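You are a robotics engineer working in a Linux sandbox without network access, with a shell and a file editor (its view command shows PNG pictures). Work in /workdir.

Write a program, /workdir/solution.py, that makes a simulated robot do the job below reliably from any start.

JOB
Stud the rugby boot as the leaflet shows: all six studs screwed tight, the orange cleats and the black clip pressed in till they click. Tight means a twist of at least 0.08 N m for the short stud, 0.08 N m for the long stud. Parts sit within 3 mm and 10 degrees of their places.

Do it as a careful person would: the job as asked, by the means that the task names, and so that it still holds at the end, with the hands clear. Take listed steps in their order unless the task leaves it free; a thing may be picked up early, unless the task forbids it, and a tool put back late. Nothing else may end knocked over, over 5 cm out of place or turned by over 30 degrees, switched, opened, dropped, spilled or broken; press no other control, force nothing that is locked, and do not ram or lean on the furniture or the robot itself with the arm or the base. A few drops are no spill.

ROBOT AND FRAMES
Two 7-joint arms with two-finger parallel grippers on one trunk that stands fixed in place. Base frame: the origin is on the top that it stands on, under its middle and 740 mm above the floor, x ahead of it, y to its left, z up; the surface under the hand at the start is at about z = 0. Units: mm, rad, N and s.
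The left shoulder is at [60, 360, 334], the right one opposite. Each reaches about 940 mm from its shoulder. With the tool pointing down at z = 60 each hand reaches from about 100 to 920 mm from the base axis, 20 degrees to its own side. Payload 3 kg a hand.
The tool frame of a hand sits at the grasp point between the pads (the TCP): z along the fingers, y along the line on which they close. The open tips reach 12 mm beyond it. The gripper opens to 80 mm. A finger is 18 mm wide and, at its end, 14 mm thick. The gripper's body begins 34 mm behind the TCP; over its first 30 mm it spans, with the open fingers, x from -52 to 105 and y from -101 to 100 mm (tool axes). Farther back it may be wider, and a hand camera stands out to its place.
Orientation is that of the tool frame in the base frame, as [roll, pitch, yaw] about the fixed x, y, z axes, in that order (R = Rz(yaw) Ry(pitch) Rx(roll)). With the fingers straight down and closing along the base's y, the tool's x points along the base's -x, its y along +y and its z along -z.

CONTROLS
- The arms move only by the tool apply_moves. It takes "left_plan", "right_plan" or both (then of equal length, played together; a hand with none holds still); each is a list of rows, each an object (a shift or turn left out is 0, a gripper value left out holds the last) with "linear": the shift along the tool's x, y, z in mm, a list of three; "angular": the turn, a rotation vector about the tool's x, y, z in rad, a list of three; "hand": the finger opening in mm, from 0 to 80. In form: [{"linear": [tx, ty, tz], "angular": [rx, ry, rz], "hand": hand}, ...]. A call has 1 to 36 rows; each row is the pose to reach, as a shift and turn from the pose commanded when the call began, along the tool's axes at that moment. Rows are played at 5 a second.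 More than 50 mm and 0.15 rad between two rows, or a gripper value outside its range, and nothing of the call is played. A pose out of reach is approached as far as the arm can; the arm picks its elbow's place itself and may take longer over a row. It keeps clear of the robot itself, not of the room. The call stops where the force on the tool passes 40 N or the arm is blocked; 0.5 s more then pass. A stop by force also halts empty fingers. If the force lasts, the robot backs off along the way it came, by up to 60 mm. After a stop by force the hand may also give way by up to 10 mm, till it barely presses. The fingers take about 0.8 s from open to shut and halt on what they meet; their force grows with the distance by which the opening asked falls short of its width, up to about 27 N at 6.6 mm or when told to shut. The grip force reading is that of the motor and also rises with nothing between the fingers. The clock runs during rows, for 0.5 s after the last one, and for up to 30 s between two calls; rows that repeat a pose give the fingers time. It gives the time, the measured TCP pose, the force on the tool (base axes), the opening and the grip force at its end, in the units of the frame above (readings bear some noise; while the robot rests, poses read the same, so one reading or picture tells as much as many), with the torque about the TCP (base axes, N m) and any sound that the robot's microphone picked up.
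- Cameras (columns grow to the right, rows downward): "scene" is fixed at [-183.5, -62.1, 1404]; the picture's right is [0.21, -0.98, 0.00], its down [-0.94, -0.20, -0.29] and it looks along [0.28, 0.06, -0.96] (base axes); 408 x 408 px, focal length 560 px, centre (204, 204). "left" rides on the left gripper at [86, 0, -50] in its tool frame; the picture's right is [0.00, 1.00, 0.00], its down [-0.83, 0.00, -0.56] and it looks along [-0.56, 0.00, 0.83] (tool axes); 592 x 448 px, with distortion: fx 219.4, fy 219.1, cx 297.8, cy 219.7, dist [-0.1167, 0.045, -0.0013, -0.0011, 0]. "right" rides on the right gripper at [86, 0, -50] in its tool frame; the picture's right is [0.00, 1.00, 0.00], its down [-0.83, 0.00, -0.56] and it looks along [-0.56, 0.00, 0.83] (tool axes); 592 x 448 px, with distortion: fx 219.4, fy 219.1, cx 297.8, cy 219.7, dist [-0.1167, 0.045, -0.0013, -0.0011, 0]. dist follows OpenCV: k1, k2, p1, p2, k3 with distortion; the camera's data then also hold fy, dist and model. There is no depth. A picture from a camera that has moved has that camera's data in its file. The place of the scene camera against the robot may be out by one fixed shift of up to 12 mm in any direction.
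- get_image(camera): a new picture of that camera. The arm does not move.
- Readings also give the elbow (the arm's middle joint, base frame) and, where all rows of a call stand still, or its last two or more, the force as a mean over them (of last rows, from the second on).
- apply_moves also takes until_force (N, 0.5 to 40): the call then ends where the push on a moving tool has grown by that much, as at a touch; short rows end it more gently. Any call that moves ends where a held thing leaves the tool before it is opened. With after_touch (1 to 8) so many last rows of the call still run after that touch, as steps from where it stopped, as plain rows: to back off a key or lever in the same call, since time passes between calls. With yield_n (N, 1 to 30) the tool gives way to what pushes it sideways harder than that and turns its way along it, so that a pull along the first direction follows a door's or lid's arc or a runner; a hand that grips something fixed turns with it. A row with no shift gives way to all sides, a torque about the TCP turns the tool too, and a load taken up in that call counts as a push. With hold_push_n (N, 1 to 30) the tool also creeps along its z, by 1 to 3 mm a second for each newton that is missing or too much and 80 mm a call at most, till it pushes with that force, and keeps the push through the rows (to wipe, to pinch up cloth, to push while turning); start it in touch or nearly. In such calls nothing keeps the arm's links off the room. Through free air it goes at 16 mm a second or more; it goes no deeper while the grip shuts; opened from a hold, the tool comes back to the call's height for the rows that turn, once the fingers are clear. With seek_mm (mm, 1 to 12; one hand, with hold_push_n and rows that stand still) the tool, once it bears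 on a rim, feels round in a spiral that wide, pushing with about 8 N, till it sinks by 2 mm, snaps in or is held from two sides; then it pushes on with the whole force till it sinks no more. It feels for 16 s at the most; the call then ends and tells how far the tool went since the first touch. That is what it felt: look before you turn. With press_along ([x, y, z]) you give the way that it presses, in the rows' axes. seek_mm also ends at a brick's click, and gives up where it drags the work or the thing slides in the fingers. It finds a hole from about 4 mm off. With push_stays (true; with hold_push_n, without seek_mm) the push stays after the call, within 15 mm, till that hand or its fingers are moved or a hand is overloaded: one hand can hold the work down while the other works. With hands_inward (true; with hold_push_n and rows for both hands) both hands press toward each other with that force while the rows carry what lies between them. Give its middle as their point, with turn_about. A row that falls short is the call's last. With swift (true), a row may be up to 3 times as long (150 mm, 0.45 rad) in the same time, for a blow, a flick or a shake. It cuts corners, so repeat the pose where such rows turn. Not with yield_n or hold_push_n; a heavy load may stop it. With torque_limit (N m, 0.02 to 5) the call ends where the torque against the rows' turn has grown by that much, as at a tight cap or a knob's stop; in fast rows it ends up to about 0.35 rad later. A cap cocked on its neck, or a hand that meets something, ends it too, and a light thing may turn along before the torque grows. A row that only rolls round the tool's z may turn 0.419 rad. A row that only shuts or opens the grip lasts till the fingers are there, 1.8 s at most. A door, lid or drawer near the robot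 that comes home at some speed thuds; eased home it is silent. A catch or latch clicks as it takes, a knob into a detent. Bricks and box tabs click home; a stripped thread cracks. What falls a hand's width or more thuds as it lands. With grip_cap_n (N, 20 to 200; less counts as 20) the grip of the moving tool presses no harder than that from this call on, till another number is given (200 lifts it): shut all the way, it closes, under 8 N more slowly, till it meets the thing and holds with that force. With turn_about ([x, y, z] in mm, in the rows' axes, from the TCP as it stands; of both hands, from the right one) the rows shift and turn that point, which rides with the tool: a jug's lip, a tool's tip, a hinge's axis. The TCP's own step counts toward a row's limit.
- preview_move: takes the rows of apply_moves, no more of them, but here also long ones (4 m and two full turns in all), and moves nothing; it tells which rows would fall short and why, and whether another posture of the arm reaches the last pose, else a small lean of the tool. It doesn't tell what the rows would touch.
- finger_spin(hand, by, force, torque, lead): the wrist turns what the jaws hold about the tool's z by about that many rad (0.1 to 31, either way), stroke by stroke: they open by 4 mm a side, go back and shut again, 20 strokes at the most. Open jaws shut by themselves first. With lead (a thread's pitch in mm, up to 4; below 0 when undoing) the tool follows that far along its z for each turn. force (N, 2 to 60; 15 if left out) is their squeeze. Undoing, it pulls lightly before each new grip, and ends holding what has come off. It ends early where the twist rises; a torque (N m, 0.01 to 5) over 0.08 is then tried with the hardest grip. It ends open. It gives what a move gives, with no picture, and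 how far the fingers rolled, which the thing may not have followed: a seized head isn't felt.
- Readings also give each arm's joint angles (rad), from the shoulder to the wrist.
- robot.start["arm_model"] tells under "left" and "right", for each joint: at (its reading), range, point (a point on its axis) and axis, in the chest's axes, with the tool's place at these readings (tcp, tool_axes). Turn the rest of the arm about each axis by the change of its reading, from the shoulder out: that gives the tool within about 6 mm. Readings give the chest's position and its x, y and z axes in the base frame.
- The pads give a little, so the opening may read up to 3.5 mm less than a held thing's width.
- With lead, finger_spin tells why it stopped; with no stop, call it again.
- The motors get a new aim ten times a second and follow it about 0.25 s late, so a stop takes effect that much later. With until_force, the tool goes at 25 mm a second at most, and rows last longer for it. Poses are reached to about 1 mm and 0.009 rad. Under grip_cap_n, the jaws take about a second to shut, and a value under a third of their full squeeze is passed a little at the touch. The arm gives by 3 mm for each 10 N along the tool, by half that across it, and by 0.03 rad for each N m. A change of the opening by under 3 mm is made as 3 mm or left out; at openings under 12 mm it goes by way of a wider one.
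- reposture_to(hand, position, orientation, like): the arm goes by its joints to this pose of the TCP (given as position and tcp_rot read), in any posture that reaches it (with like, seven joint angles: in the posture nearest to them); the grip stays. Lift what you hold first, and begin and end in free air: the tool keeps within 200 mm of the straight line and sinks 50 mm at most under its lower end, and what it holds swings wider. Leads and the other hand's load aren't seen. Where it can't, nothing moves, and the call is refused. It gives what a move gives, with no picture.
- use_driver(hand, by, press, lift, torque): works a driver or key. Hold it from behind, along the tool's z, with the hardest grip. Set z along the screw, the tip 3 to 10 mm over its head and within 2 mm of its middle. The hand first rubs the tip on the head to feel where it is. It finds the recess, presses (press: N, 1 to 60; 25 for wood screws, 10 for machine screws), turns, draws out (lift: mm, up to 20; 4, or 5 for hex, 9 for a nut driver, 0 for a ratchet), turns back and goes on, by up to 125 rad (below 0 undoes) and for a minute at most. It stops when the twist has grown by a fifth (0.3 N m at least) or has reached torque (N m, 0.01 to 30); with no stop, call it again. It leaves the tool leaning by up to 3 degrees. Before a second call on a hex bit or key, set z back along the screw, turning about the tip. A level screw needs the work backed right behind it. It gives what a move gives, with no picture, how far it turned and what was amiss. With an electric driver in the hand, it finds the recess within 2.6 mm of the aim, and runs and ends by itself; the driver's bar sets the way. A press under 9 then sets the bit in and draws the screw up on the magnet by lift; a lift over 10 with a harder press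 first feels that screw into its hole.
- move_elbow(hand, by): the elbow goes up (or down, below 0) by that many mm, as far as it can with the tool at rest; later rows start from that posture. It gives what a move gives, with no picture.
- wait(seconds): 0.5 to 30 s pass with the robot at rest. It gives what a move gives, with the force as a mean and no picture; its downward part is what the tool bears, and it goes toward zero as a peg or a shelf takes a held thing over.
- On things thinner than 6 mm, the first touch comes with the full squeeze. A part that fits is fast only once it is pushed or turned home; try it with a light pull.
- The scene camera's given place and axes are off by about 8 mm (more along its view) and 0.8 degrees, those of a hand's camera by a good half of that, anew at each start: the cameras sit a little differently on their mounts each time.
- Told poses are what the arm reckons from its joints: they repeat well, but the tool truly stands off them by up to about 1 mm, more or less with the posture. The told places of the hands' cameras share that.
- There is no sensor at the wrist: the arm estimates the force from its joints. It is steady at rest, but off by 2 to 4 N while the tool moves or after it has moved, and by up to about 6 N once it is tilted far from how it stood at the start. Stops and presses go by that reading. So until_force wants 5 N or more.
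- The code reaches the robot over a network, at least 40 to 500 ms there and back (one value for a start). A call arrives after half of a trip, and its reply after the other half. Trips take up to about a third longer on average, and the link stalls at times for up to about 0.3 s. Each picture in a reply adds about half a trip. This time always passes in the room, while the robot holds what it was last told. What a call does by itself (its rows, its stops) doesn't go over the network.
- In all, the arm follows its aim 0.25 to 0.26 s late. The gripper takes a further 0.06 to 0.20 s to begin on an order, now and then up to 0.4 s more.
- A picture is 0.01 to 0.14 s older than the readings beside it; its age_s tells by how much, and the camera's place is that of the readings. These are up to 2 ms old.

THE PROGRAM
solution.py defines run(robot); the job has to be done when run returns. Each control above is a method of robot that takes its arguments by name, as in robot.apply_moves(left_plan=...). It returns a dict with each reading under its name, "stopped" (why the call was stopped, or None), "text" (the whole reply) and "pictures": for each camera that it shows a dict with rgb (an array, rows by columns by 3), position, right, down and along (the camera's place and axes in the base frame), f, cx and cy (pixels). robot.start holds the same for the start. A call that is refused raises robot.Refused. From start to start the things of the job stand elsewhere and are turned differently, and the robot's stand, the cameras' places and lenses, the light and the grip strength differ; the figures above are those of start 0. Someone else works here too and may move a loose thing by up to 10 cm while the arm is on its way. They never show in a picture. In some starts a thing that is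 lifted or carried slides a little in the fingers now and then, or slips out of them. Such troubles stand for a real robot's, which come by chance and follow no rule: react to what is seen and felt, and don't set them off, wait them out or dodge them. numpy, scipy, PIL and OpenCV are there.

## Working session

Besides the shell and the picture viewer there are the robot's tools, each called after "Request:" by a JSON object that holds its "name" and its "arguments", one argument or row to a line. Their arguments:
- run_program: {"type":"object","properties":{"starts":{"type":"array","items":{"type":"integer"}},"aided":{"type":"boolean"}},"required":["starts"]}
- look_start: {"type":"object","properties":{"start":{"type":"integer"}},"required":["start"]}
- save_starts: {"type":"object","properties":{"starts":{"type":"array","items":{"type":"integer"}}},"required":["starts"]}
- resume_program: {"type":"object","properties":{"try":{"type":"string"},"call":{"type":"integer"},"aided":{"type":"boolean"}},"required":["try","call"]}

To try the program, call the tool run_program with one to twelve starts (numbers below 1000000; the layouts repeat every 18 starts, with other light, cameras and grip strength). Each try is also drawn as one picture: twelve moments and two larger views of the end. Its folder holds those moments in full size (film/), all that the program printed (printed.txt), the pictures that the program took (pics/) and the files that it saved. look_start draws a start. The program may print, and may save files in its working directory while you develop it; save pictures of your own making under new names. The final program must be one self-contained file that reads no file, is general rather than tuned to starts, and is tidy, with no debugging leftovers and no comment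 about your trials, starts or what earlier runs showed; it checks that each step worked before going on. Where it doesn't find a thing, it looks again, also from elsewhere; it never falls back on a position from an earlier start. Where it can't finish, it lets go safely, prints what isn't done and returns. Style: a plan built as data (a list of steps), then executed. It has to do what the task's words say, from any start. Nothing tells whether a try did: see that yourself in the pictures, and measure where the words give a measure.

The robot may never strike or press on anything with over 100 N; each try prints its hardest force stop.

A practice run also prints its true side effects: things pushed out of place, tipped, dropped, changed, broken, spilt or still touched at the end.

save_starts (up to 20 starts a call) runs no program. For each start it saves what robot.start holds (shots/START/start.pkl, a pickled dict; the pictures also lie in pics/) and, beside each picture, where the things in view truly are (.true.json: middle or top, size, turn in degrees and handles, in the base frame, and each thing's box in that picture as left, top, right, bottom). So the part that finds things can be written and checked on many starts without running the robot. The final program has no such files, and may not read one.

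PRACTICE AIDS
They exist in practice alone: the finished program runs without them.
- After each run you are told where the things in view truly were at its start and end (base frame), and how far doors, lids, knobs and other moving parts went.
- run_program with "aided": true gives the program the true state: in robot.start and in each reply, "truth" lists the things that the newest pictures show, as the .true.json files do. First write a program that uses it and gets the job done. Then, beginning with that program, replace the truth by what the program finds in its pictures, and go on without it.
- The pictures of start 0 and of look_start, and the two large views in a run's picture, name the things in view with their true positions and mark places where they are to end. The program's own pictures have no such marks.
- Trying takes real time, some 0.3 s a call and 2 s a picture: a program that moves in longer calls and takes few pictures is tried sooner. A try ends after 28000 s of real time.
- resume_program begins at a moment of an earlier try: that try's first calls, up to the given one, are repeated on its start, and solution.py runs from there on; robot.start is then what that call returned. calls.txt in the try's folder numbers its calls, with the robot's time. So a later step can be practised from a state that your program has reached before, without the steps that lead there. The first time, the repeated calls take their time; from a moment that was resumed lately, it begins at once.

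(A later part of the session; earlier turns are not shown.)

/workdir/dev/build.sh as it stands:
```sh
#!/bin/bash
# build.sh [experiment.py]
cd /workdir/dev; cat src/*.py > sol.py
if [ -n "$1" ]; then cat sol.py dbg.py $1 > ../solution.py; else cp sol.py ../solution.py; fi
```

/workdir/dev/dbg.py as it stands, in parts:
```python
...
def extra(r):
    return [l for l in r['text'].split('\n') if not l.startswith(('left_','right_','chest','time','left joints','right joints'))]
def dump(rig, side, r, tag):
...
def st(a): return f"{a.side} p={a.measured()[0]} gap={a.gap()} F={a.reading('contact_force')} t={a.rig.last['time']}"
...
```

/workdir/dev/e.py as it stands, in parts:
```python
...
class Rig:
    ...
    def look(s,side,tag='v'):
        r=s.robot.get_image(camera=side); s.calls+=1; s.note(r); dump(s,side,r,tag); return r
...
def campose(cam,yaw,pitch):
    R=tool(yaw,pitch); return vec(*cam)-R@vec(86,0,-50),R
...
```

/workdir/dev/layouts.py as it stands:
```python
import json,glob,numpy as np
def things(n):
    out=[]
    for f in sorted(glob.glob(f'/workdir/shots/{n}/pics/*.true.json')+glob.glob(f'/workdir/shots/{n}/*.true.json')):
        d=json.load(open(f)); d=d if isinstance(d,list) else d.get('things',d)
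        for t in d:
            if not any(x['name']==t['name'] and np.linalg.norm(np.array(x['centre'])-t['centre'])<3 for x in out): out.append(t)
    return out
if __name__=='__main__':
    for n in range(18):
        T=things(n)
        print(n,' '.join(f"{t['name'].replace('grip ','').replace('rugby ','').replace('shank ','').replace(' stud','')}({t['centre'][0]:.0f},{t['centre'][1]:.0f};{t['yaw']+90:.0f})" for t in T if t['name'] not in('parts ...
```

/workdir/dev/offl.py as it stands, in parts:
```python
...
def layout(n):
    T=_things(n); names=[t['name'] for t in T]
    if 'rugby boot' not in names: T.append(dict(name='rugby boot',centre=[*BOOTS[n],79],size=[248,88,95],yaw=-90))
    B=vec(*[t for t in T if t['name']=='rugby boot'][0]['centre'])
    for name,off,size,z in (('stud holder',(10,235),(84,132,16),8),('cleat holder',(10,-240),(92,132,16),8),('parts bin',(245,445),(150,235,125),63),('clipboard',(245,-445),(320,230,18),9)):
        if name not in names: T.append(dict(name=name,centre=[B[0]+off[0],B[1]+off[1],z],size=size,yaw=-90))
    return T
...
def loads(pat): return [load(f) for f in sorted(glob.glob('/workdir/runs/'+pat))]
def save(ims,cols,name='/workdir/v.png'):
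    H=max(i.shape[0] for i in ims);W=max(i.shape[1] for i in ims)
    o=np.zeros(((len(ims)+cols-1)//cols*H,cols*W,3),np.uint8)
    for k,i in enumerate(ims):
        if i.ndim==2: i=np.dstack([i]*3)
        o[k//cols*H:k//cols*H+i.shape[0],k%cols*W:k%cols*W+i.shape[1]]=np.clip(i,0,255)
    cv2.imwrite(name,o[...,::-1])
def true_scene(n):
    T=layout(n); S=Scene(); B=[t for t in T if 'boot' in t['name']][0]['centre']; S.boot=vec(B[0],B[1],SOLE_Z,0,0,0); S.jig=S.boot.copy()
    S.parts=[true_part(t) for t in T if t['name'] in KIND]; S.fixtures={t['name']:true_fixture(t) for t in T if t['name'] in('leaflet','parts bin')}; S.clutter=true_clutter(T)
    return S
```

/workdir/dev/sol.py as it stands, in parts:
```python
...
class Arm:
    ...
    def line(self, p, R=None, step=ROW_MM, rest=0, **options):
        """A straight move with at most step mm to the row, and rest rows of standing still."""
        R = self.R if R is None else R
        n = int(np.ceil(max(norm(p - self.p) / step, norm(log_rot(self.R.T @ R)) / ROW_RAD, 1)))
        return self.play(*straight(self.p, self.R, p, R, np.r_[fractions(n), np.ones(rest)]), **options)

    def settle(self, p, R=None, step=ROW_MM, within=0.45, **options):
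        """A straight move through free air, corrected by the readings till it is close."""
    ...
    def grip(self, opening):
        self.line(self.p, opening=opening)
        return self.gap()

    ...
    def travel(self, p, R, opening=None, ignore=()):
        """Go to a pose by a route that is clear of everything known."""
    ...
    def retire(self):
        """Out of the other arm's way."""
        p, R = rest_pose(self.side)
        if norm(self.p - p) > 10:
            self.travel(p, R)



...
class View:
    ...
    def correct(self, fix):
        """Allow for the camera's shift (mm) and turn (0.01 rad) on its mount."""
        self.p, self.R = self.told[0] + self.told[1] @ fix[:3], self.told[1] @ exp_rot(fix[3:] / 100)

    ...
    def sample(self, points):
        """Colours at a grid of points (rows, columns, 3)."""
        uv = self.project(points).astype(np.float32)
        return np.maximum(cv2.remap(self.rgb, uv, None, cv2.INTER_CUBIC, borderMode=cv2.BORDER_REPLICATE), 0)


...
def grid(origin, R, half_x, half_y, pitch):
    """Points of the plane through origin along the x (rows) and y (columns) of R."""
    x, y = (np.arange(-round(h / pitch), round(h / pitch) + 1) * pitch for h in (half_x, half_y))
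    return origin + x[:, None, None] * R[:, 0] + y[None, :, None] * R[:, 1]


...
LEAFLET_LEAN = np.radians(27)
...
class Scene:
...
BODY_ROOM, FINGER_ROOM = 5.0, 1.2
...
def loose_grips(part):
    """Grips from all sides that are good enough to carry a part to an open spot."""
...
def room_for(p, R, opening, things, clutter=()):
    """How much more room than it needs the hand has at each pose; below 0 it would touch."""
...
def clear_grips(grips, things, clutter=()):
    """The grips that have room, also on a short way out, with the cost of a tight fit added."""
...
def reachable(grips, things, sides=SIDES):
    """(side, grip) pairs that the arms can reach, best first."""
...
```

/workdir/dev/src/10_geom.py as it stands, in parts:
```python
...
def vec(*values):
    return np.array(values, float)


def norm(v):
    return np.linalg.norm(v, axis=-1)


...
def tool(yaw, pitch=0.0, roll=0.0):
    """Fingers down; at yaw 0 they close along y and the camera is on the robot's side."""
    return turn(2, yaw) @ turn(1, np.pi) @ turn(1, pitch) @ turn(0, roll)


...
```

View /workdir/start0/pics/000_scene.png

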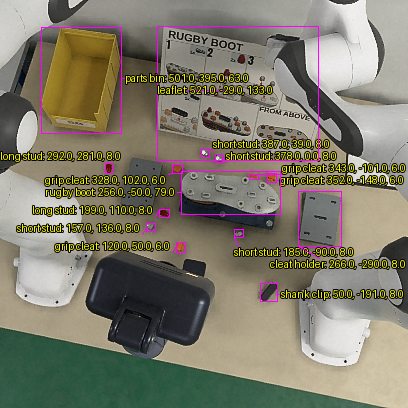

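View /workdir/start0/pics/000_right.png

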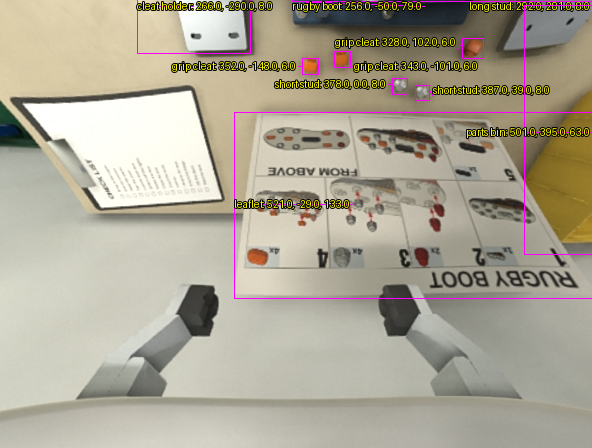

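```bash
cd /workdir/dev; ./build.sh; cat > t_block.py <<'E'
exec(open('/workdir/dev/offl.py').read())
from layouts import things
for n in range(18):
    T=layout(n); S=true_scene(n); lf=[t for t in T if t['name']=='leaflet']
    if n==0: print(lf, [t for t in T if 'boot' in t['name']])
    c=lf[0]['centre'] if lf else None
    print(n,'boot',S.boot[:2],'leaflet rel',vec(*c[:2])-S.boot[:2],lf[0]['yaw'],lf[0]['size'])
    for part in S.parts:
        th=S.things(part); cl=S.clutter[norm(S.clutter-part.xy)<55]
        g0=loose_grips(part)
        g=clear_grips(g0,th,cl); r=reachable(g,th)
        if r: continue
        room=room_for(g0.p,g0.R,g0.opening,th)+BODY_ROOM
        S2=Scene(S.boot,S.jig,{},S.parts); th2=S2.things(part)
        r2=reachable(clear_grips(loose_grips(part),th2,cl),th2)
        L=S.fixtures['leaflet'][0]; dl=-((np.r_[part.xy,0]-L[3])@L[:3,0]+40)/np.cos(LEAFLET_LEAN)
        print(f"    {part.kind:10s} rel {part.xy-S.boot[:2]} abs {part.xy} foot {np.degrees(part.yaw):5.0f} to leaflet {dl:4.0f} best gap {room.max():5.1f} clear {len(g)} without leaflet: {len(r2)}")
E
python3 t_block.py
```

```text
[{'name': 'leaflet', 'centre': [521.0, -29.0, 133.0], 'size': [420.0, 193.0, 265.0], 'yaw': -91.0, 'tilt': 0, 'foot_top_z': [0.0, 265.0], 'box': [-501, -130, 231, 185]}] [{'name': 'rugby boot', 'centre': [256.0, -50.0, 79.0], 'size': [245.0, 87.0, 95.0], 'yaw': -90.0, 'tilt': 0, 'foot_top_z': [31.0, 127.0]}]
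0 boot [256. -50.] leaflet rel [265.  21.] -91.0 [420.0, 193.0, 265.0]
    short stud rel [-71. -40.] abs [185. -90.] foot   -47 to leaflet  238 best gap   0.5 clear 0 without leaflet: 0
    short stud rel [131.  89.] abs [387.  39.] foot    49 to leaflet   39 best gap  -0.3 clear 0 without leaflet: 256
    short stud rel [122.  50.] abs [378.   0.] foot    52 to leaflet   47 best gap   2.5 clear 0 without leaflet: 116
    cleat      rel [ 96. -98.] abs [ 352. -148.] foot   170 to leaflet   70 best gap   1.5 clear 0 without leaflet: 150
    cleat      rel [ 87. -51.] abs [ 343. -101.] foot   184 to leaflet   80 best gap  -4.5 clear 0 without leaflet: 44
1 boot [ 306. -100.] leaflet rel [261.  -4.] -90.0 [420.0, 193.0, 265.0]
    short stud rel [131. -88.] abs [ 437. -188.] foot   163 to leaflet   34 best gap  -3.1 clear 0 without leaflet: 297
    cleat      rel [-96. -84.] abs [ 210. -184.] foot   143 to leaflet  261 best gap   6.6 clear 2 without leaflet: 0
    cleat      rel [  77. -101.] abs [ 383. -201.] foot   237 to leaflet   87 best gap  -3.1 clear 0 without leaflet: 24
    clip       rel [105.  60.] abs [411. -40.] foot    -7 to leaflet   59 best gap   3.7 clear 0 without leaflet: 196
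2 boot [356. -50.] leaflet rel [267.   0.] -90.0 [420.0, 193.0, 265.0]
    long stud  rel [87.  3.] abs [443. -47.] foot   235 to leaflet   84 best gap  -2.4 clear 0 without leaflet: 64
    cleat      rel [119. -44.] abs [475. -94.] foot     7 to leaflet   52 best gap  -0.7 clear 0 without leaflet: 288
3 boot [356.  50.] leaflet rel [267.   0.] -90.0 [420.0, 193.0, 265.0]
    short stud rel [119.   6.] abs [475.  56.] foot     9 to leaflet   52 best gap   0.4 clear 0 without leaflet: 288
    clip       rel [116. -49.] abs [472.   1.] foot   -68 to leaflet   54 best gap  -0.7 clear 0 without leaflet: 276
4 boot [356. -50.] leaflet rel [263.  25.] -91.0 [420.0, 193.0, 265.0]
    short stud rel [84. 62.] abs [440.  12.] foot   -33 to leaflet   83 best gap   1.1 clear 0 without leaflet: 88
    cleat      rel [93. 11.] abs [449. -39.] foot   -52 to leaflet   73 best gap  -1.9 clear 0 without leaflet: 88
5 boot [356. 150.] leaflet rel [244. -34.] -95.0 [420.0, 193.0, 265.0]
    short stud rel [  86. -102.] abs [442.  48.] foot    76 to leaflet   55 best gap  -8.5 clear 0 without leaflet: 100
    cleat      rel [83. 97.] abs [439. 247.] foot   100 to leaflet   75 best gap   2.5 clear 0 without leaflet: 82
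    cleat      rel [  94. -170.] abs [450. -20.] foot    59 to leaflet   41 best gap   1.7 clear 0 without leaflet: 264
6 boot [356.  50.] leaflet rel [267.   0.] -90.0 [420.0, 193.0, 265.0]
    long stud  rel [ 90. -65.] abs [446. -15.] foot    20 to leaflet   80 best gap  -3.6 clear 0 without leaflet: 90
    short stud rel [78.  7.] abs [434.  57.] foot   241 to leaflet   92 best gap  -5.2 clear 0 without leaflet: 32
    clip       rel [  60. -123.] abs [416. -73.] foot   177 to leaflet  110 best gap   4.5 clear 0 without leaflet: 0
7 boot [356. 150.] leaflet rel [249. -26.] -90.0 [420.0, 193.0, 265.0]
    short stud rel [99. 71.] abs [455. 221.] foot    17 to leaflet   54 best gap  -2.6 clear 0 without leaflet: 150
    cleat      rel [-42.  76.] abs [314. 226.] foot   -31 to leaflet  194 best gap  -1.0 clear 0 without leaflet: 0
    cleat      rel [ 82. -46.] abs [438. 104.] foot    74 to leaflet   70 best gap -10.9 clear 0 without leaflet: 44
8 boot [306.   0.] leaflet rel [267.   0.] -90.0 [420.0, 193.0, 265.0]
    cleat      rel [  87. -105.] abs [ 393. -105.] foot   -80 to leaflet   84 best gap   2.7 clear 0 without leaflet: 104
    cleat      rel [96. 11.] abs [402.  11.] foot   125 to leaflet   75 best gap  -0.6 clear 0 without leaflet: 104
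9 boot [306.   0.] leaflet rel [267.   0.] -90.0 [420.0, 193.0, 265.0]
    short stud rel [83.  7.] abs [389.   7.] foot    95 to leaflet   87 best gap  -5.0 clear 0 without leaflet: 44
    cleat      rel [ 84. -50.] abs [390. -50.] foot   -74 to leaflet   86 best gap  -4.2 clear 0 without leaflet: 56
    cleat      rel [ 135. -116.] abs [ 441. -116.] foot   131 to leaflet   35 best gap   3.2 clear 0 without leaflet: 297
10 boot [356. 150.] leaflet rel [267.   0.] -90.0 [420.0, 193.0, 265.0]
11 boot [356.  50.] leaflet rel [267.   0.] -90.0 [420.0, 193.0, 265.0]
    short stud rel [ 83. -48.] abs [439.   2.] foot   137 to leaflet   87 best gap  -4.3 clear 0 without leaflet: 48
    short stud rel [-72. 114.] abs [284. 164.] foot    -8 to leaflet  243 best gap   8.1 clear 34 without leaflet: 0
    short stud rel [118.  37.] abs [474.  87.] foot   266 to leaflet   52 best gap   3.3 clear 0 without leaflet: 300
    cleat      rel [132. -91.] abs [488. -41.] foot    61 to leaflet   38 best gap   0.1 clear 0 without leaflet: 300
12 boot [356.  50.] leaflet rel [259. -32.] -88.0 [420.0, 193.0, 265.0]
    long stud  rel [  82. -114.] abs [438. -64.] foot   136 to leaflet   83 best gap   0.3 clear 0 without leaflet: 96
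    short stud rel [71. 92.] abs [427. 142.] foot   -63 to leaflet   87 best gap  -3.3 clear 0 without leaflet: 32
    cleat      rel [  51. -272.] abs [ 407. -222.] foot   -26 to leaflet  120 best gap  40.0 clear 0 without leaflet: 0
    cleat      rel [  43. -193.] abs [ 399. -143.] foot    95 to leaflet  125 best gap  29.6 clear 0 without leaflet: 0
13 boot [356.  50.] leaflet rel [267.   0.] -90.0 [420.0, 193.0, 265.0]
    long stud  rel [80. -9.] abs [436.  41.] foot   240 to leaflet   91 best gap  -6.1 clear 0 without leaflet: 36
    short stud rel [91. 88.] abs [447. 138.] foot   -79 to leaflet   80 best gap   6.0 clear 0 without leaflet: 140
    cleat      rel [ 124. -121.] abs [480. -71.] foot    89 to leaflet   47 best gap   4.4 clear 0 without leaflet: 300
    clip       rel [133.  18.] abs [489.  68.] foot   -27 to leaflet   38 best gap   0.5 clear 0 without leaflet: 298
14 boot [356. -50.] leaflet rel [267.   0.] -90.0 [420.0, 193.0, 265.0]
    cleat      rel [91. 18.] abs [447. -32.] foot    76 to leaflet   80 best gap  -2.1 clear 0 without leaflet: 84
    cleat      rel [123. -61.] abs [ 479. -111.] foot    -6 to leaflet   47 best gap   2.1 clear 0 without leaflet: 300
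    cleat      rel [-57.  29.] abs [299. -21.] foot   -40 to leaflet  227 best gap   1.0 clear 0 without leaflet: 0
15 boot [256.   0.] leaflet rel [264.   6.] -90.0 [420.0, 193.0, 265.0]
    long stud  rel [-98.   5.] abs [158.   5.] foot   245 to leaflet  266 best gap  -5.4 clear 0 without leaflet: 0
    long stud  rel [135. 111.] abs [391. 111.] foot   -22 to leaflet   33 best gap   4.6 clear 0 without leaflet: 298
    short stud rel [ 16. 151.] abs [272. 151.] foot   131 to leaflet  152 best gap   1.1 clear 0 without leaflet: 0
    clip       rel [99. 27.] abs [355.  27.] foot   233 to leaflet   68 best gap  -0.1 clear 0 without leaflet: 120
16 boot [356.  50.] leaflet rel [260.   1.] -91.0 [420.0, 193.0, 265.0]
    cleat      rel [70. 42.] abs [426.  92.] foot   149 to leaflet   94 best gap  -4.0 clear 0 without leaflet: 24
    cleat      rel [-69.  59.] abs [287. 109.] foot    15 to leaflet  233 best gap   6.3 clear 13 without leaflet: 0
    cleat      rel [ 116. -127.] abs [472. -77.] foot   118 to leaflet   45 best gap   2.3 clear 0 without leaflet: 300
17 boot [356.   0.] leaflet rel [248.  -7.] -88.0 [420.0, 193.0, 265.0]
    long stud  rel [113.  93.] abs [469.  93.] foot   -57 to leaflet   35 best gap  -6.0 clear 0 without leaflet: 300
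    short stud rel [ 71. 194.] abs [427. 194.] foot    36 to leaflet   73 best gap  20.6 clear 0 without leaflet: 0
```

```bash
cd /workdir/dev; cat > e_leaf.py <<'E'
def lf(rig,side):
    r=rig.look(side,'leaf'); print('   leaflet',[(t['centre'],t['yaw'],t['tilt']) for t in r['truth'] if t['name']=='leaflet'])
def run(robot):
    rig=Rig(robot); L,A=rig.arms['left'],rig.arms['right']
    L.retire(); A.grip(0)
    R=tool(0,-0.6); A.travel(vec(540,-25,170),R); A.settle(vec(560,-25,150),R); print(st(A))
    r=A.line(vec(592,-25,150),step=5,until_force=6); print('tip',r['stopped'],st(A)); lf(rig,'right')
    r=A.line(A.p+vec(6,0,0),step=2,until_force=12); print('tip2',r['stopped'],st(A)); lf(rig,'right')
    A.line(vec(480,-25,220))
    R=tool(np.pi-0.01); A.travel(vec(470,-25,200),R); A.settle(vec(495,-25,150),R); print(st(A))
    r=A.line(vec(535,-25,150),step=5,until_force=6); print('cam',r['stopped'],st(A)); lf(rig,'right')
    A.line(vec(470,-25,220))
    R=tool(0,0.47); A.travel(vec(490,-25,200),R); A.settle(vec(515,-25,150),R); print(st(A))
    r=A.line(vec(555,-25,150),step=5,until_force=6); print('box',r['stopped'],st(A)); lf(rig,'right')
    A.line(vec(480,-25,200))
E
cat th.py truthrig.py e_leaf.py > e.py; ./build.sh e.py; head -c 600 th.py
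```

```text
TH=b'\x80\x04\x95L\t\x00\x00\x00\x00\x00\x00]\x94(}\x94(\x8c\x04name\x94\x8c\tlong stud\x94\x8c\x06centre\x94]\x94(G@p\xd0\x00\x00\x00\x00\x00G@G\x00\x00\x00\x00\x00\x00G@ \x00\x00\x00\x00\x00\x00e\x8c\x04size\x94]\x94(G@2\x00\x00\x00\x00\x00\x00G@0\x00\x00\x00\x00\x00\x00G@;\x00\x00\x00\x00\x00\x00e\x8c\x03yaw\x94G@^@\x00\x00\x00\x00\x00\x8c\x04tilt\x94KZ\x8c\nfoot_top_z\x94]\x94(G\x00\x00\x00\x00\x00\x00\x00\x00G@0\x00\x00\x00\x00\x00\x00e\x8c\x03box\x94]\x94(KeJP\xff\xff\xffK\x86J|\xff\xff\xffeu}\x94(h\x02\x8c\tlong stud\x94h\x04]\x94(G@n\xa0\x00\x00\x00\x00\x00G\xc0*\x00\x00\x00\x00\x00\x0
```

Request:
{"name": "run_program", "arguments": {
  "starts": [4],
  "aided": true
}}

```text
start 4: the program ran to its end; ended at 38 s after 29 calls; force stops 0; side effects: none; picture: runs/014_start4/film.png
truly, at the start (base frame, mm): long stud middle [269.0, 46.0, 8.0], turned 121.0 degrees; long stud middle [245.0, -13.0, 8.0], turned 58.0 degrees; short stud middle [278.0, 239.0, 8.0], turned -116.0 degrees; short stud middle [474.0, 89.0, 8.0], turned -94.0 degrees; short stud middle [440.0, 12.0, 8.0], turned -123.0 degrees; short stud middle [387.0, 306.0, 8.0], turned -27.0 degrees; grip cleat middle [477.0, -216.0, 6.0], turned -136.0 degrees; grip cleat middle [266.0, -201.0, 6.0], turned 52.0 degrees; grip cleat middle [449.0, -39.0, 6.0], turned -142.0 degrees; grip cleat middle [174.0, -70.0, 6.0], turned 149.0 degrees; shank clip middle [237.0, -86.0, 8.0], turned 30.0 degrees; parts bin middle [601.0, 395.0, 63.0], turned -87.0 degrees; leaflet middle [619.0, -25.0, 133.0], turned -91.0 degrees; stud holder middle [366.0, 185.0, 8.0], turned -90.0 degrees; cleat holder middle [366.0, -290.0, 8.0], turned -90.0 degrees
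truly, at the end (base frame, mm): long stud middle [269.0, 46.0, 8.0], turned 121.0 degrees; long stud middle [245.0, -13.0, 8.0], turned 58.0 degrees; short stud middle [278.0, 239.0, 8.0], turned -116.0 degrees; short stud middle [474.0, 89.0, 8.0], turned -94.0 degrees; short stud middle [440.0, 12.0, 8.0], turned -123.0 degrees; short stud middle [387.0, 306.0, 8.0], turned -27.0 degrees; grip cleat middle [477.0, -216.0, 6.0], turned -136.0 degrees; grip cleat middle [266.0, -201.0, 6.0], turned 52.0 degrees; grip cleat middle [449.0, -39.0, 6.0], turned -142.0 degrees; grip cleat middle [174.0, -70.0, 6.0], turned 149.0 degrees; shank clip middle [237.0, -86.0, 8.0], turned 30.0 degrees; rugby boot middle [356.0, -50.0, 79.0], turned -90.0 degrees; leaflet middle [628.0, -25.0, 133.0], turned -91.0 degrees; stud holder middle [366.0, 185.0, 8.0], turned -90.0 degrees; cleat holder middle [366.0, -290.0, 8.0], turned -90.0 degrees; parts bin middle [601.0, 395.0, 63.0], turned -87.0 degrees
right p=[560.  -24.8 149.8] gap=0.0 F=[0.4 0.3 3. ] t=9.6
tip None right p=[591.6 -24.4 150.7] gap=0.0 F=[0.  1.6 3.2] t=11.6
   leaflet [([622.0, -25.0, 133.0], -91.0, 0)]
tip2 None right p=[598.4 -24.7 151.4] gap=0.0 F=[-0.8 -0.2  3.2] t=13.1
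   leaflet [([628.0, -25.0, 133.0], -91.0, 0)]
right p=[494.9 -24.8 149.9] gap=0.0 F=[-0.9 -1.8  2.1] t=22.3
cam None right p=[535.  -24.7 150.1] gap=0.0 F=[-1.1  0.8  1. ] t=24.5
   leaflet [([628.0, -25.0, 133.0], -91.0, 0)]
right p=[514.9 -24.7 149.7] gap=0.0 F=[-0.4 -0.1  0.3] t=34.2
box None right p=[555.2 -25.1 149.9] gap=0.0 F=[-2.1 -1.  -0.2] t=36.4
   leaflet [([628.0, -25.0, 133.0], -91.0, 0)]
```

View /workdir/runs/014_start4/film.png

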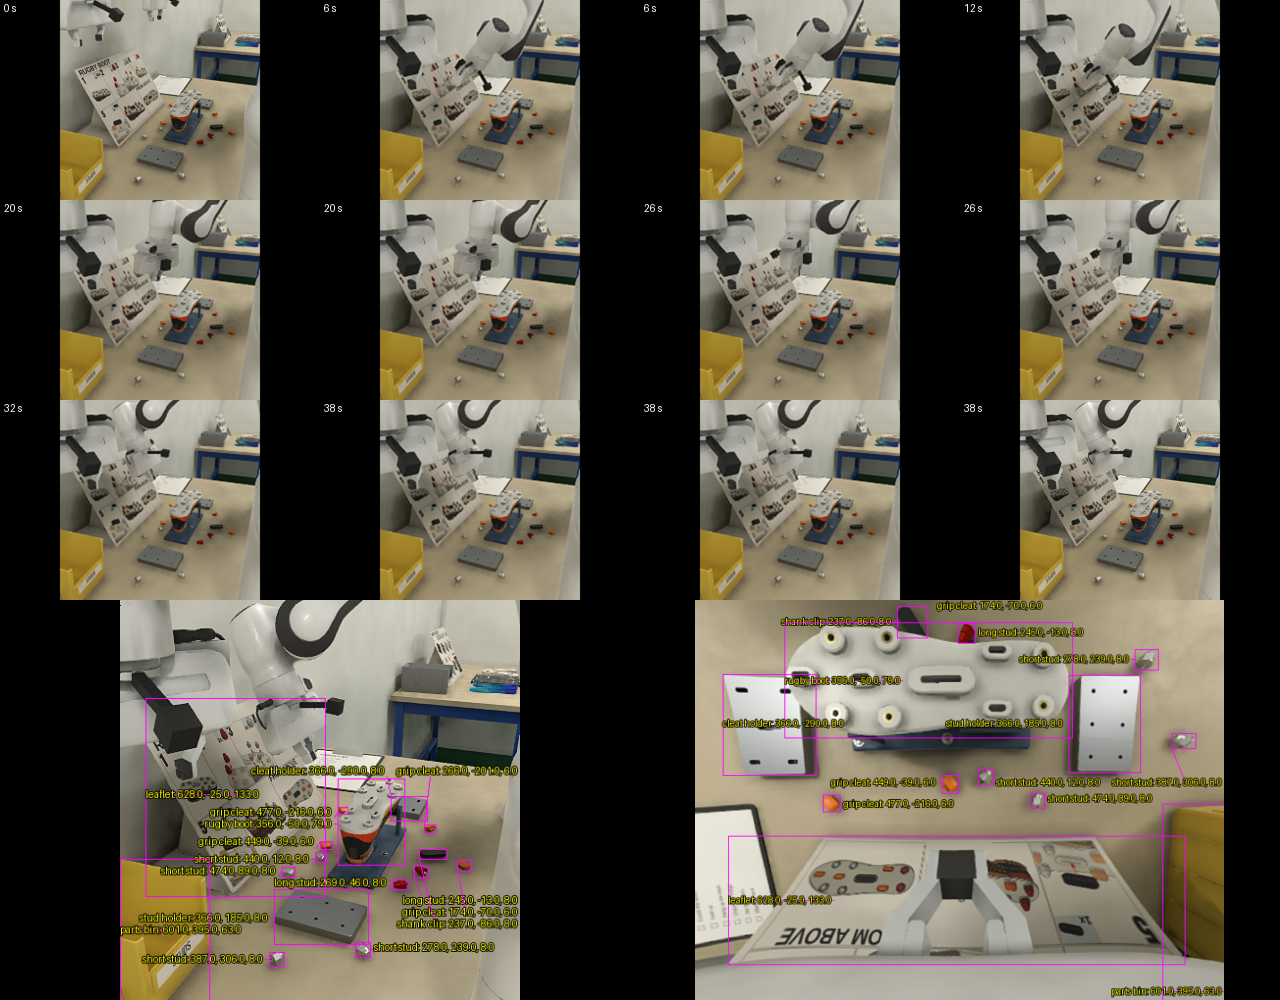

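```bash
cd /workdir/dev; cat > e_leaf2.py <<'E'
def lf(rig,side):
    r=rig.look(side,'leaf'); print('   leaflet',[(t['centre'],t['yaw'],t['tilt']) for t in r['truth'] if t['name']=='leaflet'])
def run(robot):
    rig=Rig(robot); L,A=rig.arms['left'],rig.arms['right']
    L.retire(); A.grip(80)
    for cam,yaw,pitch in (((640,-400,200),-np.pi/2+0.3,-0.5),((640,-400,200),np.pi/2,-0.3),((700,-330,300),np.pi/2,0.0),((760,-150,380),np.pi*0.9,0.2)):
        try: A.travel(*campose(cam,yaw,pitch)); A.line(A.p,rest=1); lf(rig,'right')
        except Trouble as e: print(e)
    A.grip(0)
    R=tool(np.pi-0.01); A.travel(vec(470,-25,200),R); A.settle(vec(495,-25,150),R); print(st(A))
    r=A.line(vec(535,-25,150),step=5,until_force=6); print('cam',r['stopped'],st(A)); lf(rig,'right')
    A.line(vec(470,-25,220))
    R=tool(0,0.47); A.travel(vec(490,-25,200),R); A.settle(vec(515,-25,150),R); print(st(A))
    r=A.line(vec(575,-25,150),step=5,until_force=6); print('box',r['stopped'],st(A)); lf(rig,'right')
    A.line(vec(480,-25,200))
E
cat th.py truthrig.py e_leaf2.py > e.py; ./build.sh e.py
```

```text
(no output)
```

Request:
{"name": "run_program", "arguments": {
  "starts": [4],
  "aided": true
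}}

```text
start 4: the program ran to its end; ended at 42 s after 33 calls; force stops 3, the hardest at 63 N; side effects: none; picture: runs/015_start4/film.png
truly, at the start (base frame, mm): long stud middle [269.0, 46.0, 8.0], turned 121.0 degrees; long stud middle [245.0, -13.0, 8.0], turned 58.0 degrees; short stud middle [278.0, 239.0, 8.0], turned -116.0 degrees; short stud middle [474.0, 89.0, 8.0], turned -94.0 degrees; short stud middle [440.0, 12.0, 8.0], turned -123.0 degrees; short stud middle [387.0, 306.0, 8.0], turned -27.0 degrees; grip cleat middle [477.0, -216.0, 6.0], turned -136.0 degrees; grip cleat middle [266.0, -201.0, 6.0], turned 52.0 degrees; grip cleat middle [449.0, -39.0, 6.0], turned -142.0 degrees; grip cleat middle [174.0, -70.0, 6.0], turned 149.0 degrees; shank clip middle [237.0, -86.0, 8.0], turned 30.0 degrees; parts bin middle [601.0, 395.0, 63.0], turned -87.0 degrees; leaflet middle [619.0, -25.0, 133.0], turned -91.0 degrees; stud holder middle [366.0, 185.0, 8.0], turned -90.0 degrees; cleat holder middle [366.0, -290.0, 8.0], turned -90.0 degrees
truly, at the end (base frame, mm): long stud middle [269.0, 46.0, 8.0], turned 121.0 degrees; long stud middle [245.0, -13.0, 8.0], turned 58.0 degrees; short stud middle [278.0, 239.0, 8.0], turned -116.0 degrees; short stud middle [474.0, 89.0, 8.0], turned -94.0 degrees; short stud middle [440.0, 12.0, 8.0], turned -123.0 degrees; short stud middle [387.0, 306.0, 8.0], turned -27.0 degrees; grip cleat middle [477.0, -216.0, 6.0], turned -136.0 degrees; grip cleat middle [266.0, -201.0, 6.0], turned 52.0 degrees; grip cleat middle [449.0, -39.0, 6.0], turned -142.0 degrees; grip cleat middle [174.0, -70.0, 6.0], turned 149.0 degrees; shank clip middle [237.0, -86.0, 8.0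], turned 30.0 degrees; rugby boot middle [356.0, -50.0, 79.0], turned -90.0 degrees; leaflet middle [645.0, -25.0, 133.0], turned -90.0 degrees; stud holder middle [366.0, 185.0, 8.0], turned -90.0 degrees; cleat holder middle [366.0, -290.0, 8.0], turned -90.0 degrees; parts bin middle [601.0, 395.0, 63.0], turned -87.0 degrees
ow 10 (right hand): the force on the tool passed its limit at 40 N (the readings are from after the stop); the commanded pose is now the measured one)
   reply 4 apply_moves ['stops so far: 1, the hardest at 40 N']
   reply 5 apply_moves ['stops so far: 1, the hardest at 40 N']
   leaflet [([619.0, -25.0, 133.0], -91.0, 0)]
   reply 7 apply_moves ['stops so far: 2, the hardest at 63 N', 'stopped in row 3 (right hand): the force on the tool passed its limit at 63 N (the readings are from after the']
the right hand stopped 81 mm short on its way (stopped in row 3 (right hand): the force on the tool passed its limit at 63 N (the readings are from after the stop); the commanded pose is now the measured one)
   reply 8 apply_moves ['stops so far: 3, the hardest at 63 N', 'stopped in row 6 (right hand): the force on the tool passed its limit at 40 N (the readings are from after the']
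the right hand stopped 169 mm short on its way (stopped in row 6 (right hand): the force on the tool passed its limit at 40 N (the readings are from after the stop); the commanded pose is now the measured one)
   reply 9 apply_moves ['stops so far: 3, the hardest at 63 N']
   reply 10 apply_moves ['stops so far: 3, the hardest at 63 N']
   reply 11 apply_moves ['stops so far: 3, the hardest at 63 N']
   reply 12 apply_moves ['stops so far: 3, the hardest at 63 N']
   reply 13 apply_moves ['stops so far: 3, the hardest at 63 N']
   reply 14 apply_moves ['stops so far: 3, the hardest at 63 N']
right p=[494.6 -24.6 150.6] gap=0.0 F=[-0.3  0.   0.3] t=24.2
   reply 15 apply_moves ['stops so far: 3, the hardest at 63 N']
cam None right p=[534.5 -25.  149.7] gap=0.0 F=[-1.7  1.   0.2] t=26.4
   leaflet [([619.0, -25.0, 133.0], -91.0, 0)]
   reply 17 apply_moves ['stops so far: 3, the hardest at 63 N']
   reply 18 apply_moves ['stops so far: 3, the hardest at 63 N']
   reply 19 apply_moves ['stops so far: 3, the hardest at 63 N']
   reply 20 apply_moves ['stops so far: 3, the hardest at 63 N']
   reply 21 apply_moves ['stops so far: 3, the hardest at 63 N']
   reply 22 apply_moves ['stops so far: 3, the hardest at 63 N']
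   reply 23 apply_moves ['stops so far: 3, the hardest at 63 N']
right p=[515.4 -24.9 149.6] gap=0.0 F=[-1.4 -0.5  0.7] t=37.8
   reply 24 apply_moves ['stops so far: 3, the hardest at 63 N']
box None right p=[575.1 -24.9 150.1] gap=0.0 F=[-1.5 -1.2  1.3] t=40.8
   leaflet [([645.0, -25.0, 133.0], -90.0, 0)]
   reply 26 apply_moves ['stops so far: 3, the hardest at 63 N']
```

View /workdir/runs/015_start4/film.png

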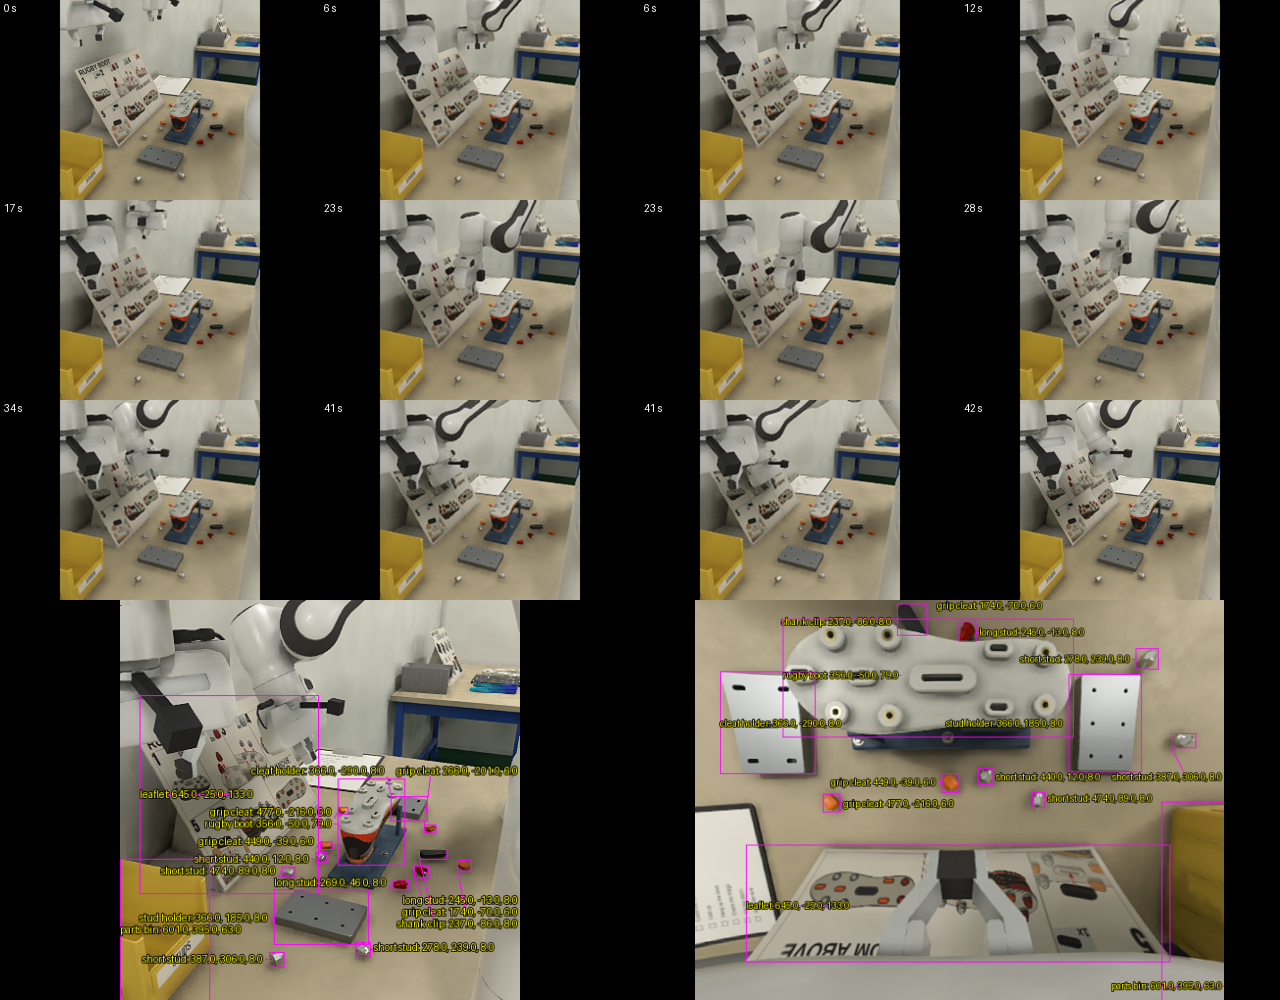

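```bash
cd /workdir/runs/015_start4; head -20 printed.txt | cut -c1-260; ls . pics film; python3 -c "
import cv2,glob,numpy as np
f=sorted(glob.glob('pics/*right.png')); print(f)
cv2.imwrite('/workdir/v.png',np.hstack([cv2.imread(x) for x in f[1:3]]))"
```

```text
   reply 3 apply_moves ['stops so far: 1, the hardest at 40 N', 'stopped in row 10 (right hand): the force on the tool passed its limit at 40 N (the readings are from after th']
the right hand stopped 49 mm short on its way (stopped in row 10 (right hand): the force on the tool passed its limit at 40 N (the readings are from after the stop); the commanded pose is now the measured one)
   reply 4 apply_moves ['stops so far: 1, the hardest at 40 N']
   reply 5 apply_moves ['stops so far: 1, the hardest at 40 N']
   leaflet [([619.0, -25.0, 133.0], -91.0, 0)]
   reply 7 apply_moves ['stops so far: 2, the hardest at 63 N', 'stopped in row 3 (right hand): the force on the tool passed its limit at 63 N (the readings are from after the']
the right hand stopped 81 mm short on its way (stopped in row 3 (right hand): the force on the tool passed its limit at 63 N (the readings are from after the stop); the commanded pose is now the measured one)
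   reply 8 apply_moves ['stops so far: 3, the hardest at 63 N', 'stopped in row 6 (right hand): the force on the tool passed its limit at 40 N (the readings are from after the']
the right hand stopped 169 mm short on its way (stopped in row 6 (right hand): the force on the tool passed its limit at 40 N (the readings are from after the stop); the commanded pose is now the measured one)
   reply 9 apply_moves ['stops so far: 3, the hardest at 63 N']
   reply 10 apply_moves ['stops so far: 3, the hardest at 63 N']
   reply 11 apply_moves ['stops so far: 3, the hardest at 63 N']
   reply 12 apply_moves ['stops so far: 3, the hardest at 63 N']
   reply 13 apply_moves ['stops so far: 3, the hardest at 63 N']
   reply 14 apply_moves ['stops so far: 3, the hardest at 63 N']
right p=[494.6 -24.6 150.6] gap=0.0 F=[-0.3  0.   0.3] t=24.2
   reply 15 apply_moves ['stops so far: 3, the hardest at 63 N']
cam None right p=[534.5 -25.  149.7] gap=0.0 F=[-1.7  1.   0.2] t=26.4
   leaflet [([619.0, -25.0, 133.0], -91.0, 0)]
   reply 17 apply_moves ['stops so far: 3, the hardest at 63 N']
.:
0006_leaf_right.pkl
0016_leaf_right.pkl
0025_leaf_right.pkl
calls.txt
film
film.png
pics
printed.txt
solution.py

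film:
00_0s.png
01_6s.png
02_6s.png
03_12s.png
04_17s.png
05_23s.png
06_23s.png
07_28s.png
08_34s.png
09_41s.png
10_41s.png
11_42s.png

pics:
000_left.json
000_left.png
000_right.json
000_right.png
000_scene.json
000_scene.png
011_right.json
011_right.png
026_right.json
026_right.png
039_right.json
039_right.png
['pics/000_right.png', 'pics/011_right.png', 'pics/026_right.png', 'pics/039_right.png']
```

View /workdir/v.png

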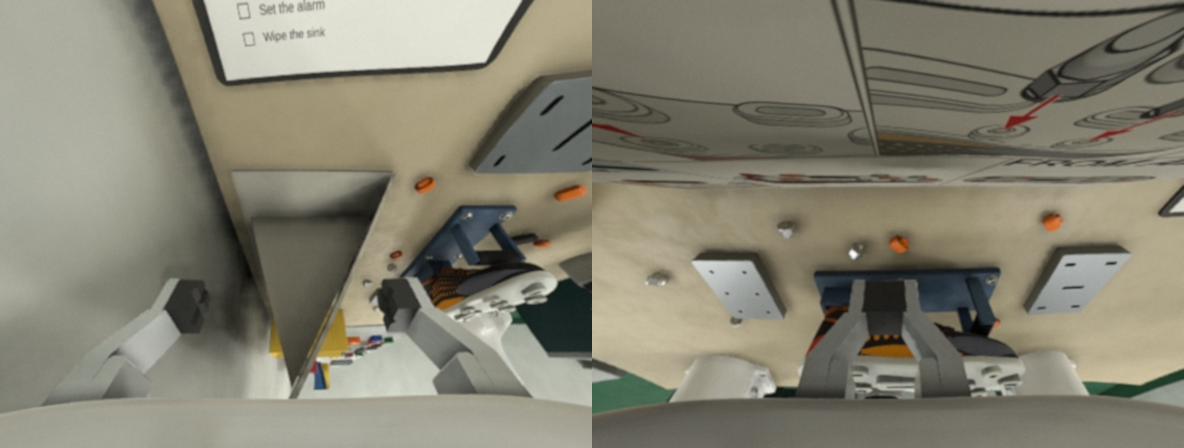

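```bash
cd /workdir/dev; sed -i "s/if not l.startswith(('left_','right_','chest','time','left joints','right joints'))/if not l.startswith(('left_','right_','chest','time','left joints','right joints','stops so far'))/" dbg.py; cat > e_leaf3.py <<'E'
def lf(rig,side):
    r=rig.look(side,'leaf'); print('   leaflet',[(t['centre'],t['yaw'],t['tilt']) for t in r['truth'] if t['name']=='leaflet'])
def run(robot):
    rig=Rig(robot); L,A=rig.arms['left'],rig.arms['right']
    L.retire(); A.grip(0)
    R=tool(np.pi-0.01); A.travel(vec(470,-25,200),R); A.settle(vec(520,-25,150),R); print(st(A))
    r=A.line(vec(550,-25,150),step=5,until_force=6); print('cam',r['stopped'],st(A)); lf(rig,'right')
    A.line(vec(470,-25,220))
    R=tool(0,-0.6); A.travel(vec(540,-25,190),R); A.settle(vec(560,-25,120),R); print(st(A))
    for x in (600,620,640,660):
        r=A.line(vec(x,-25,120),step=4,until_force=6); print('tip',r['stopped'],st(A)); lf(rig,'right')
        if r['stopped']: break
    A.line(vec(480,-25,200)); lf(rig,'right')
E
cat th.py truthrig.py e_leaf3.py > e.py; ./build.sh e.py
```

```text
(no output)
```

Request:
{"name": "run_program", "arguments": {
  "starts": [4],
  "aided": true
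}}

```text
start 4: the program ran to its end; ended at 29 s after 22 calls; force stops 0; side effects: none; picture: runs/016_start4/film.png
truly, at the start (base frame, mm): long stud middle [269.0, 46.0, 8.0], turned 121.0 degrees; long stud middle [245.0, -13.0, 8.0], turned 58.0 degrees; short stud middle [278.0, 239.0, 8.0], turned -116.0 degrees; short stud middle [474.0, 89.0, 8.0], turned -94.0 degrees; short stud middle [440.0, 12.0, 8.0], turned -123.0 degrees; short stud middle [387.0, 306.0, 8.0], turned -27.0 degrees; grip cleat middle [477.0, -216.0, 6.0], turned -136.0 degrees; grip cleat middle [266.0, -201.0, 6.0], turned 52.0 degrees; grip cleat middle [449.0, -39.0, 6.0], turned -142.0 degrees; grip cleat middle [174.0, -70.0, 6.0], turned 149.0 degrees; shank clip middle [237.0, -86.0, 8.0], turned 30.0 degrees; parts bin middle [601.0, 395.0, 63.0], turned -87.0 degrees; leaflet middle [619.0, -25.0, 133.0], turned -91.0 degrees; stud holder middle [366.0, 185.0, 8.0], turned -90.0 degrees; cleat holder middle [366.0, -290.0, 8.0], turned -90.0 degrees
truly, at the end (base frame, mm): long stud middle [269.0, 46.0, 8.0], turned 121.0 degrees; long stud middle [245.0, -13.0, 8.0], turned 58.0 degrees; short stud middle [278.0, 239.0, 8.0], turned -116.0 degrees; short stud middle [474.0, 89.0, 8.0], turned -94.0 degrees; short stud middle [440.0, 12.0, 8.0], turned -123.0 degrees; short stud middle [387.0, 306.0, 8.0], turned -27.0 degrees; grip cleat middle [477.0, -216.0, 6.0], turned -136.0 degrees; grip cleat middle [266.0, -201.0, 6.0], turned 52.0 degrees; grip cleat middle [449.0, -39.0, 6.0], turned -142.0 degrees; grip cleat middle [174.0, -70.0, 6.0], turned 149.0 degrees; shank clip middle [237.0, -86.0, 8.0], turned 30.0 degrees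; rugby boot middle [356.0, -50.0, 79.0], turned -90.0 degrees; leaflet middle [635.0, -25.0, 133.0], turned -90.0 degrees; stud holder middle [366.0, 185.0, 8.0], turned -90.0 degrees; cleat holder middle [366.0, -290.0, 8.0], turned -90.0 degrees; parts bin middle [601.0, 395.0, 63.0], turned -87.0 degrees
right p=[520.  -24.7 150.2] gap=0.0 F=[ 1.3 -0.5  1.1] t=11.8
cam None right p=[550.2 -24.9 150.5] gap=0.0 F=[-1.  -1.1  3.8] t=13.6
   leaflet [([631.0, -25.0, 133.0], -91.0, 0)]
right p=[560.4 -24.3 119.9] gap=0.0 F=[1.3 1.4 2.1] t=25.0
   reply 16 apply_moves ['stopped in row 8 (right hand): the force on the tool changed by as much as was asked; the commanded pose now l']
tip stopped in row 8 (right hand): the force on the tool changed by as much as was asked; the commanded pose now lies on the row's line, as far along as the tool got right p=[583.6 -24.8 120.2] gap=0.0 F=[1.4 1.6 2.7] t=27.2
   leaflet [([635.0, -25.0, 133.0], -90.0, 0)]
   leaflet [([635.0, -25.0, 133.0], -90.0, 0)]
```

```bash
cd /workdir/dev; ./build.sh; cat > t_x.py <<'E'
exec(open('/workdir/dev/offl.py').read())
v=loads('015_start4/0006*')[0]; v.correct(vec(1.99,4.72,1.35,-0.18,0.68,-0.03)); print(v.p)
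g=grid(vec(640,-200,0),np.eye(3),160,150,0.4)
im=v.sample(g)
for x in range(500,800,20): cv2.line(im,(0,int((x-480)/0.4)),(12,int((x-480)/0.4)),(255,0,0),1); cv2.putText(im,str(x),(14,int((x-480)/0.4)+4),0,0.4,(255,0,0))
save([im,cv2.resize(v.rgb[130:420,190:420],None,fx=2.7,fy=2.7,interpolation=cv2.INTER_CUBIC)],2)
E
python3 t_x.py; grep -n "stopped\|force" ../runs/015_start4/calls.txt | head
```

```text
[ 637.62 -395.8   203.35]
```

View /workdir/v.png

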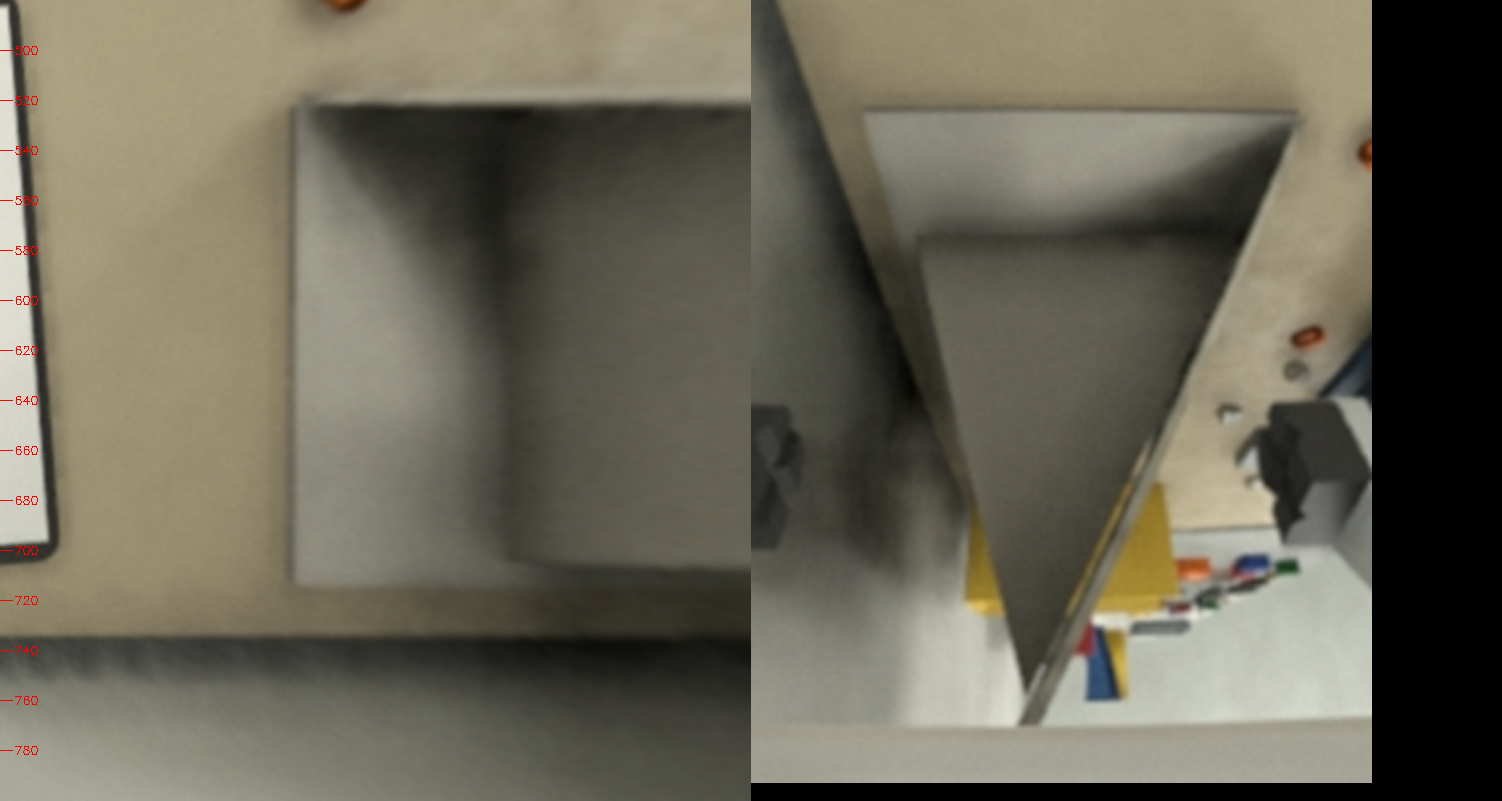

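```bash
cd /workdir/dev; cat > e_leaf3.py <<'E'
def lf(rig,side):
    r=rig.look(side,'leaf'); print('   leaflet',[(t['centre'],t['yaw'],t['tilt'],t['size']) for t in r['truth'] if t['name']=='leaflet'])
def run(robot):
    rig=Rig(robot); L,A=rig.arms['left'],rig.arms['right']
    L.retire(); A.grip(0)
    R=tool(0,-0.6); A.travel(vec(540,-25,190),R); A.settle(vec(560,-25,130),R); print(st(A))
    for x in (590,600,610,620,630,640):
        r=A.line(vec(x,-25,130),step=3,until_force=14); print('tip',r['stopped'],st(A)); lf(rig,'right')
        if r['stopped']: break
    A.line(vec(480,-25,200)); lf(rig,'right')
E
cat th.py truthrig.py e_leaf3.py > e.py; ./build.sh e.py
```

```text
(no output)
```

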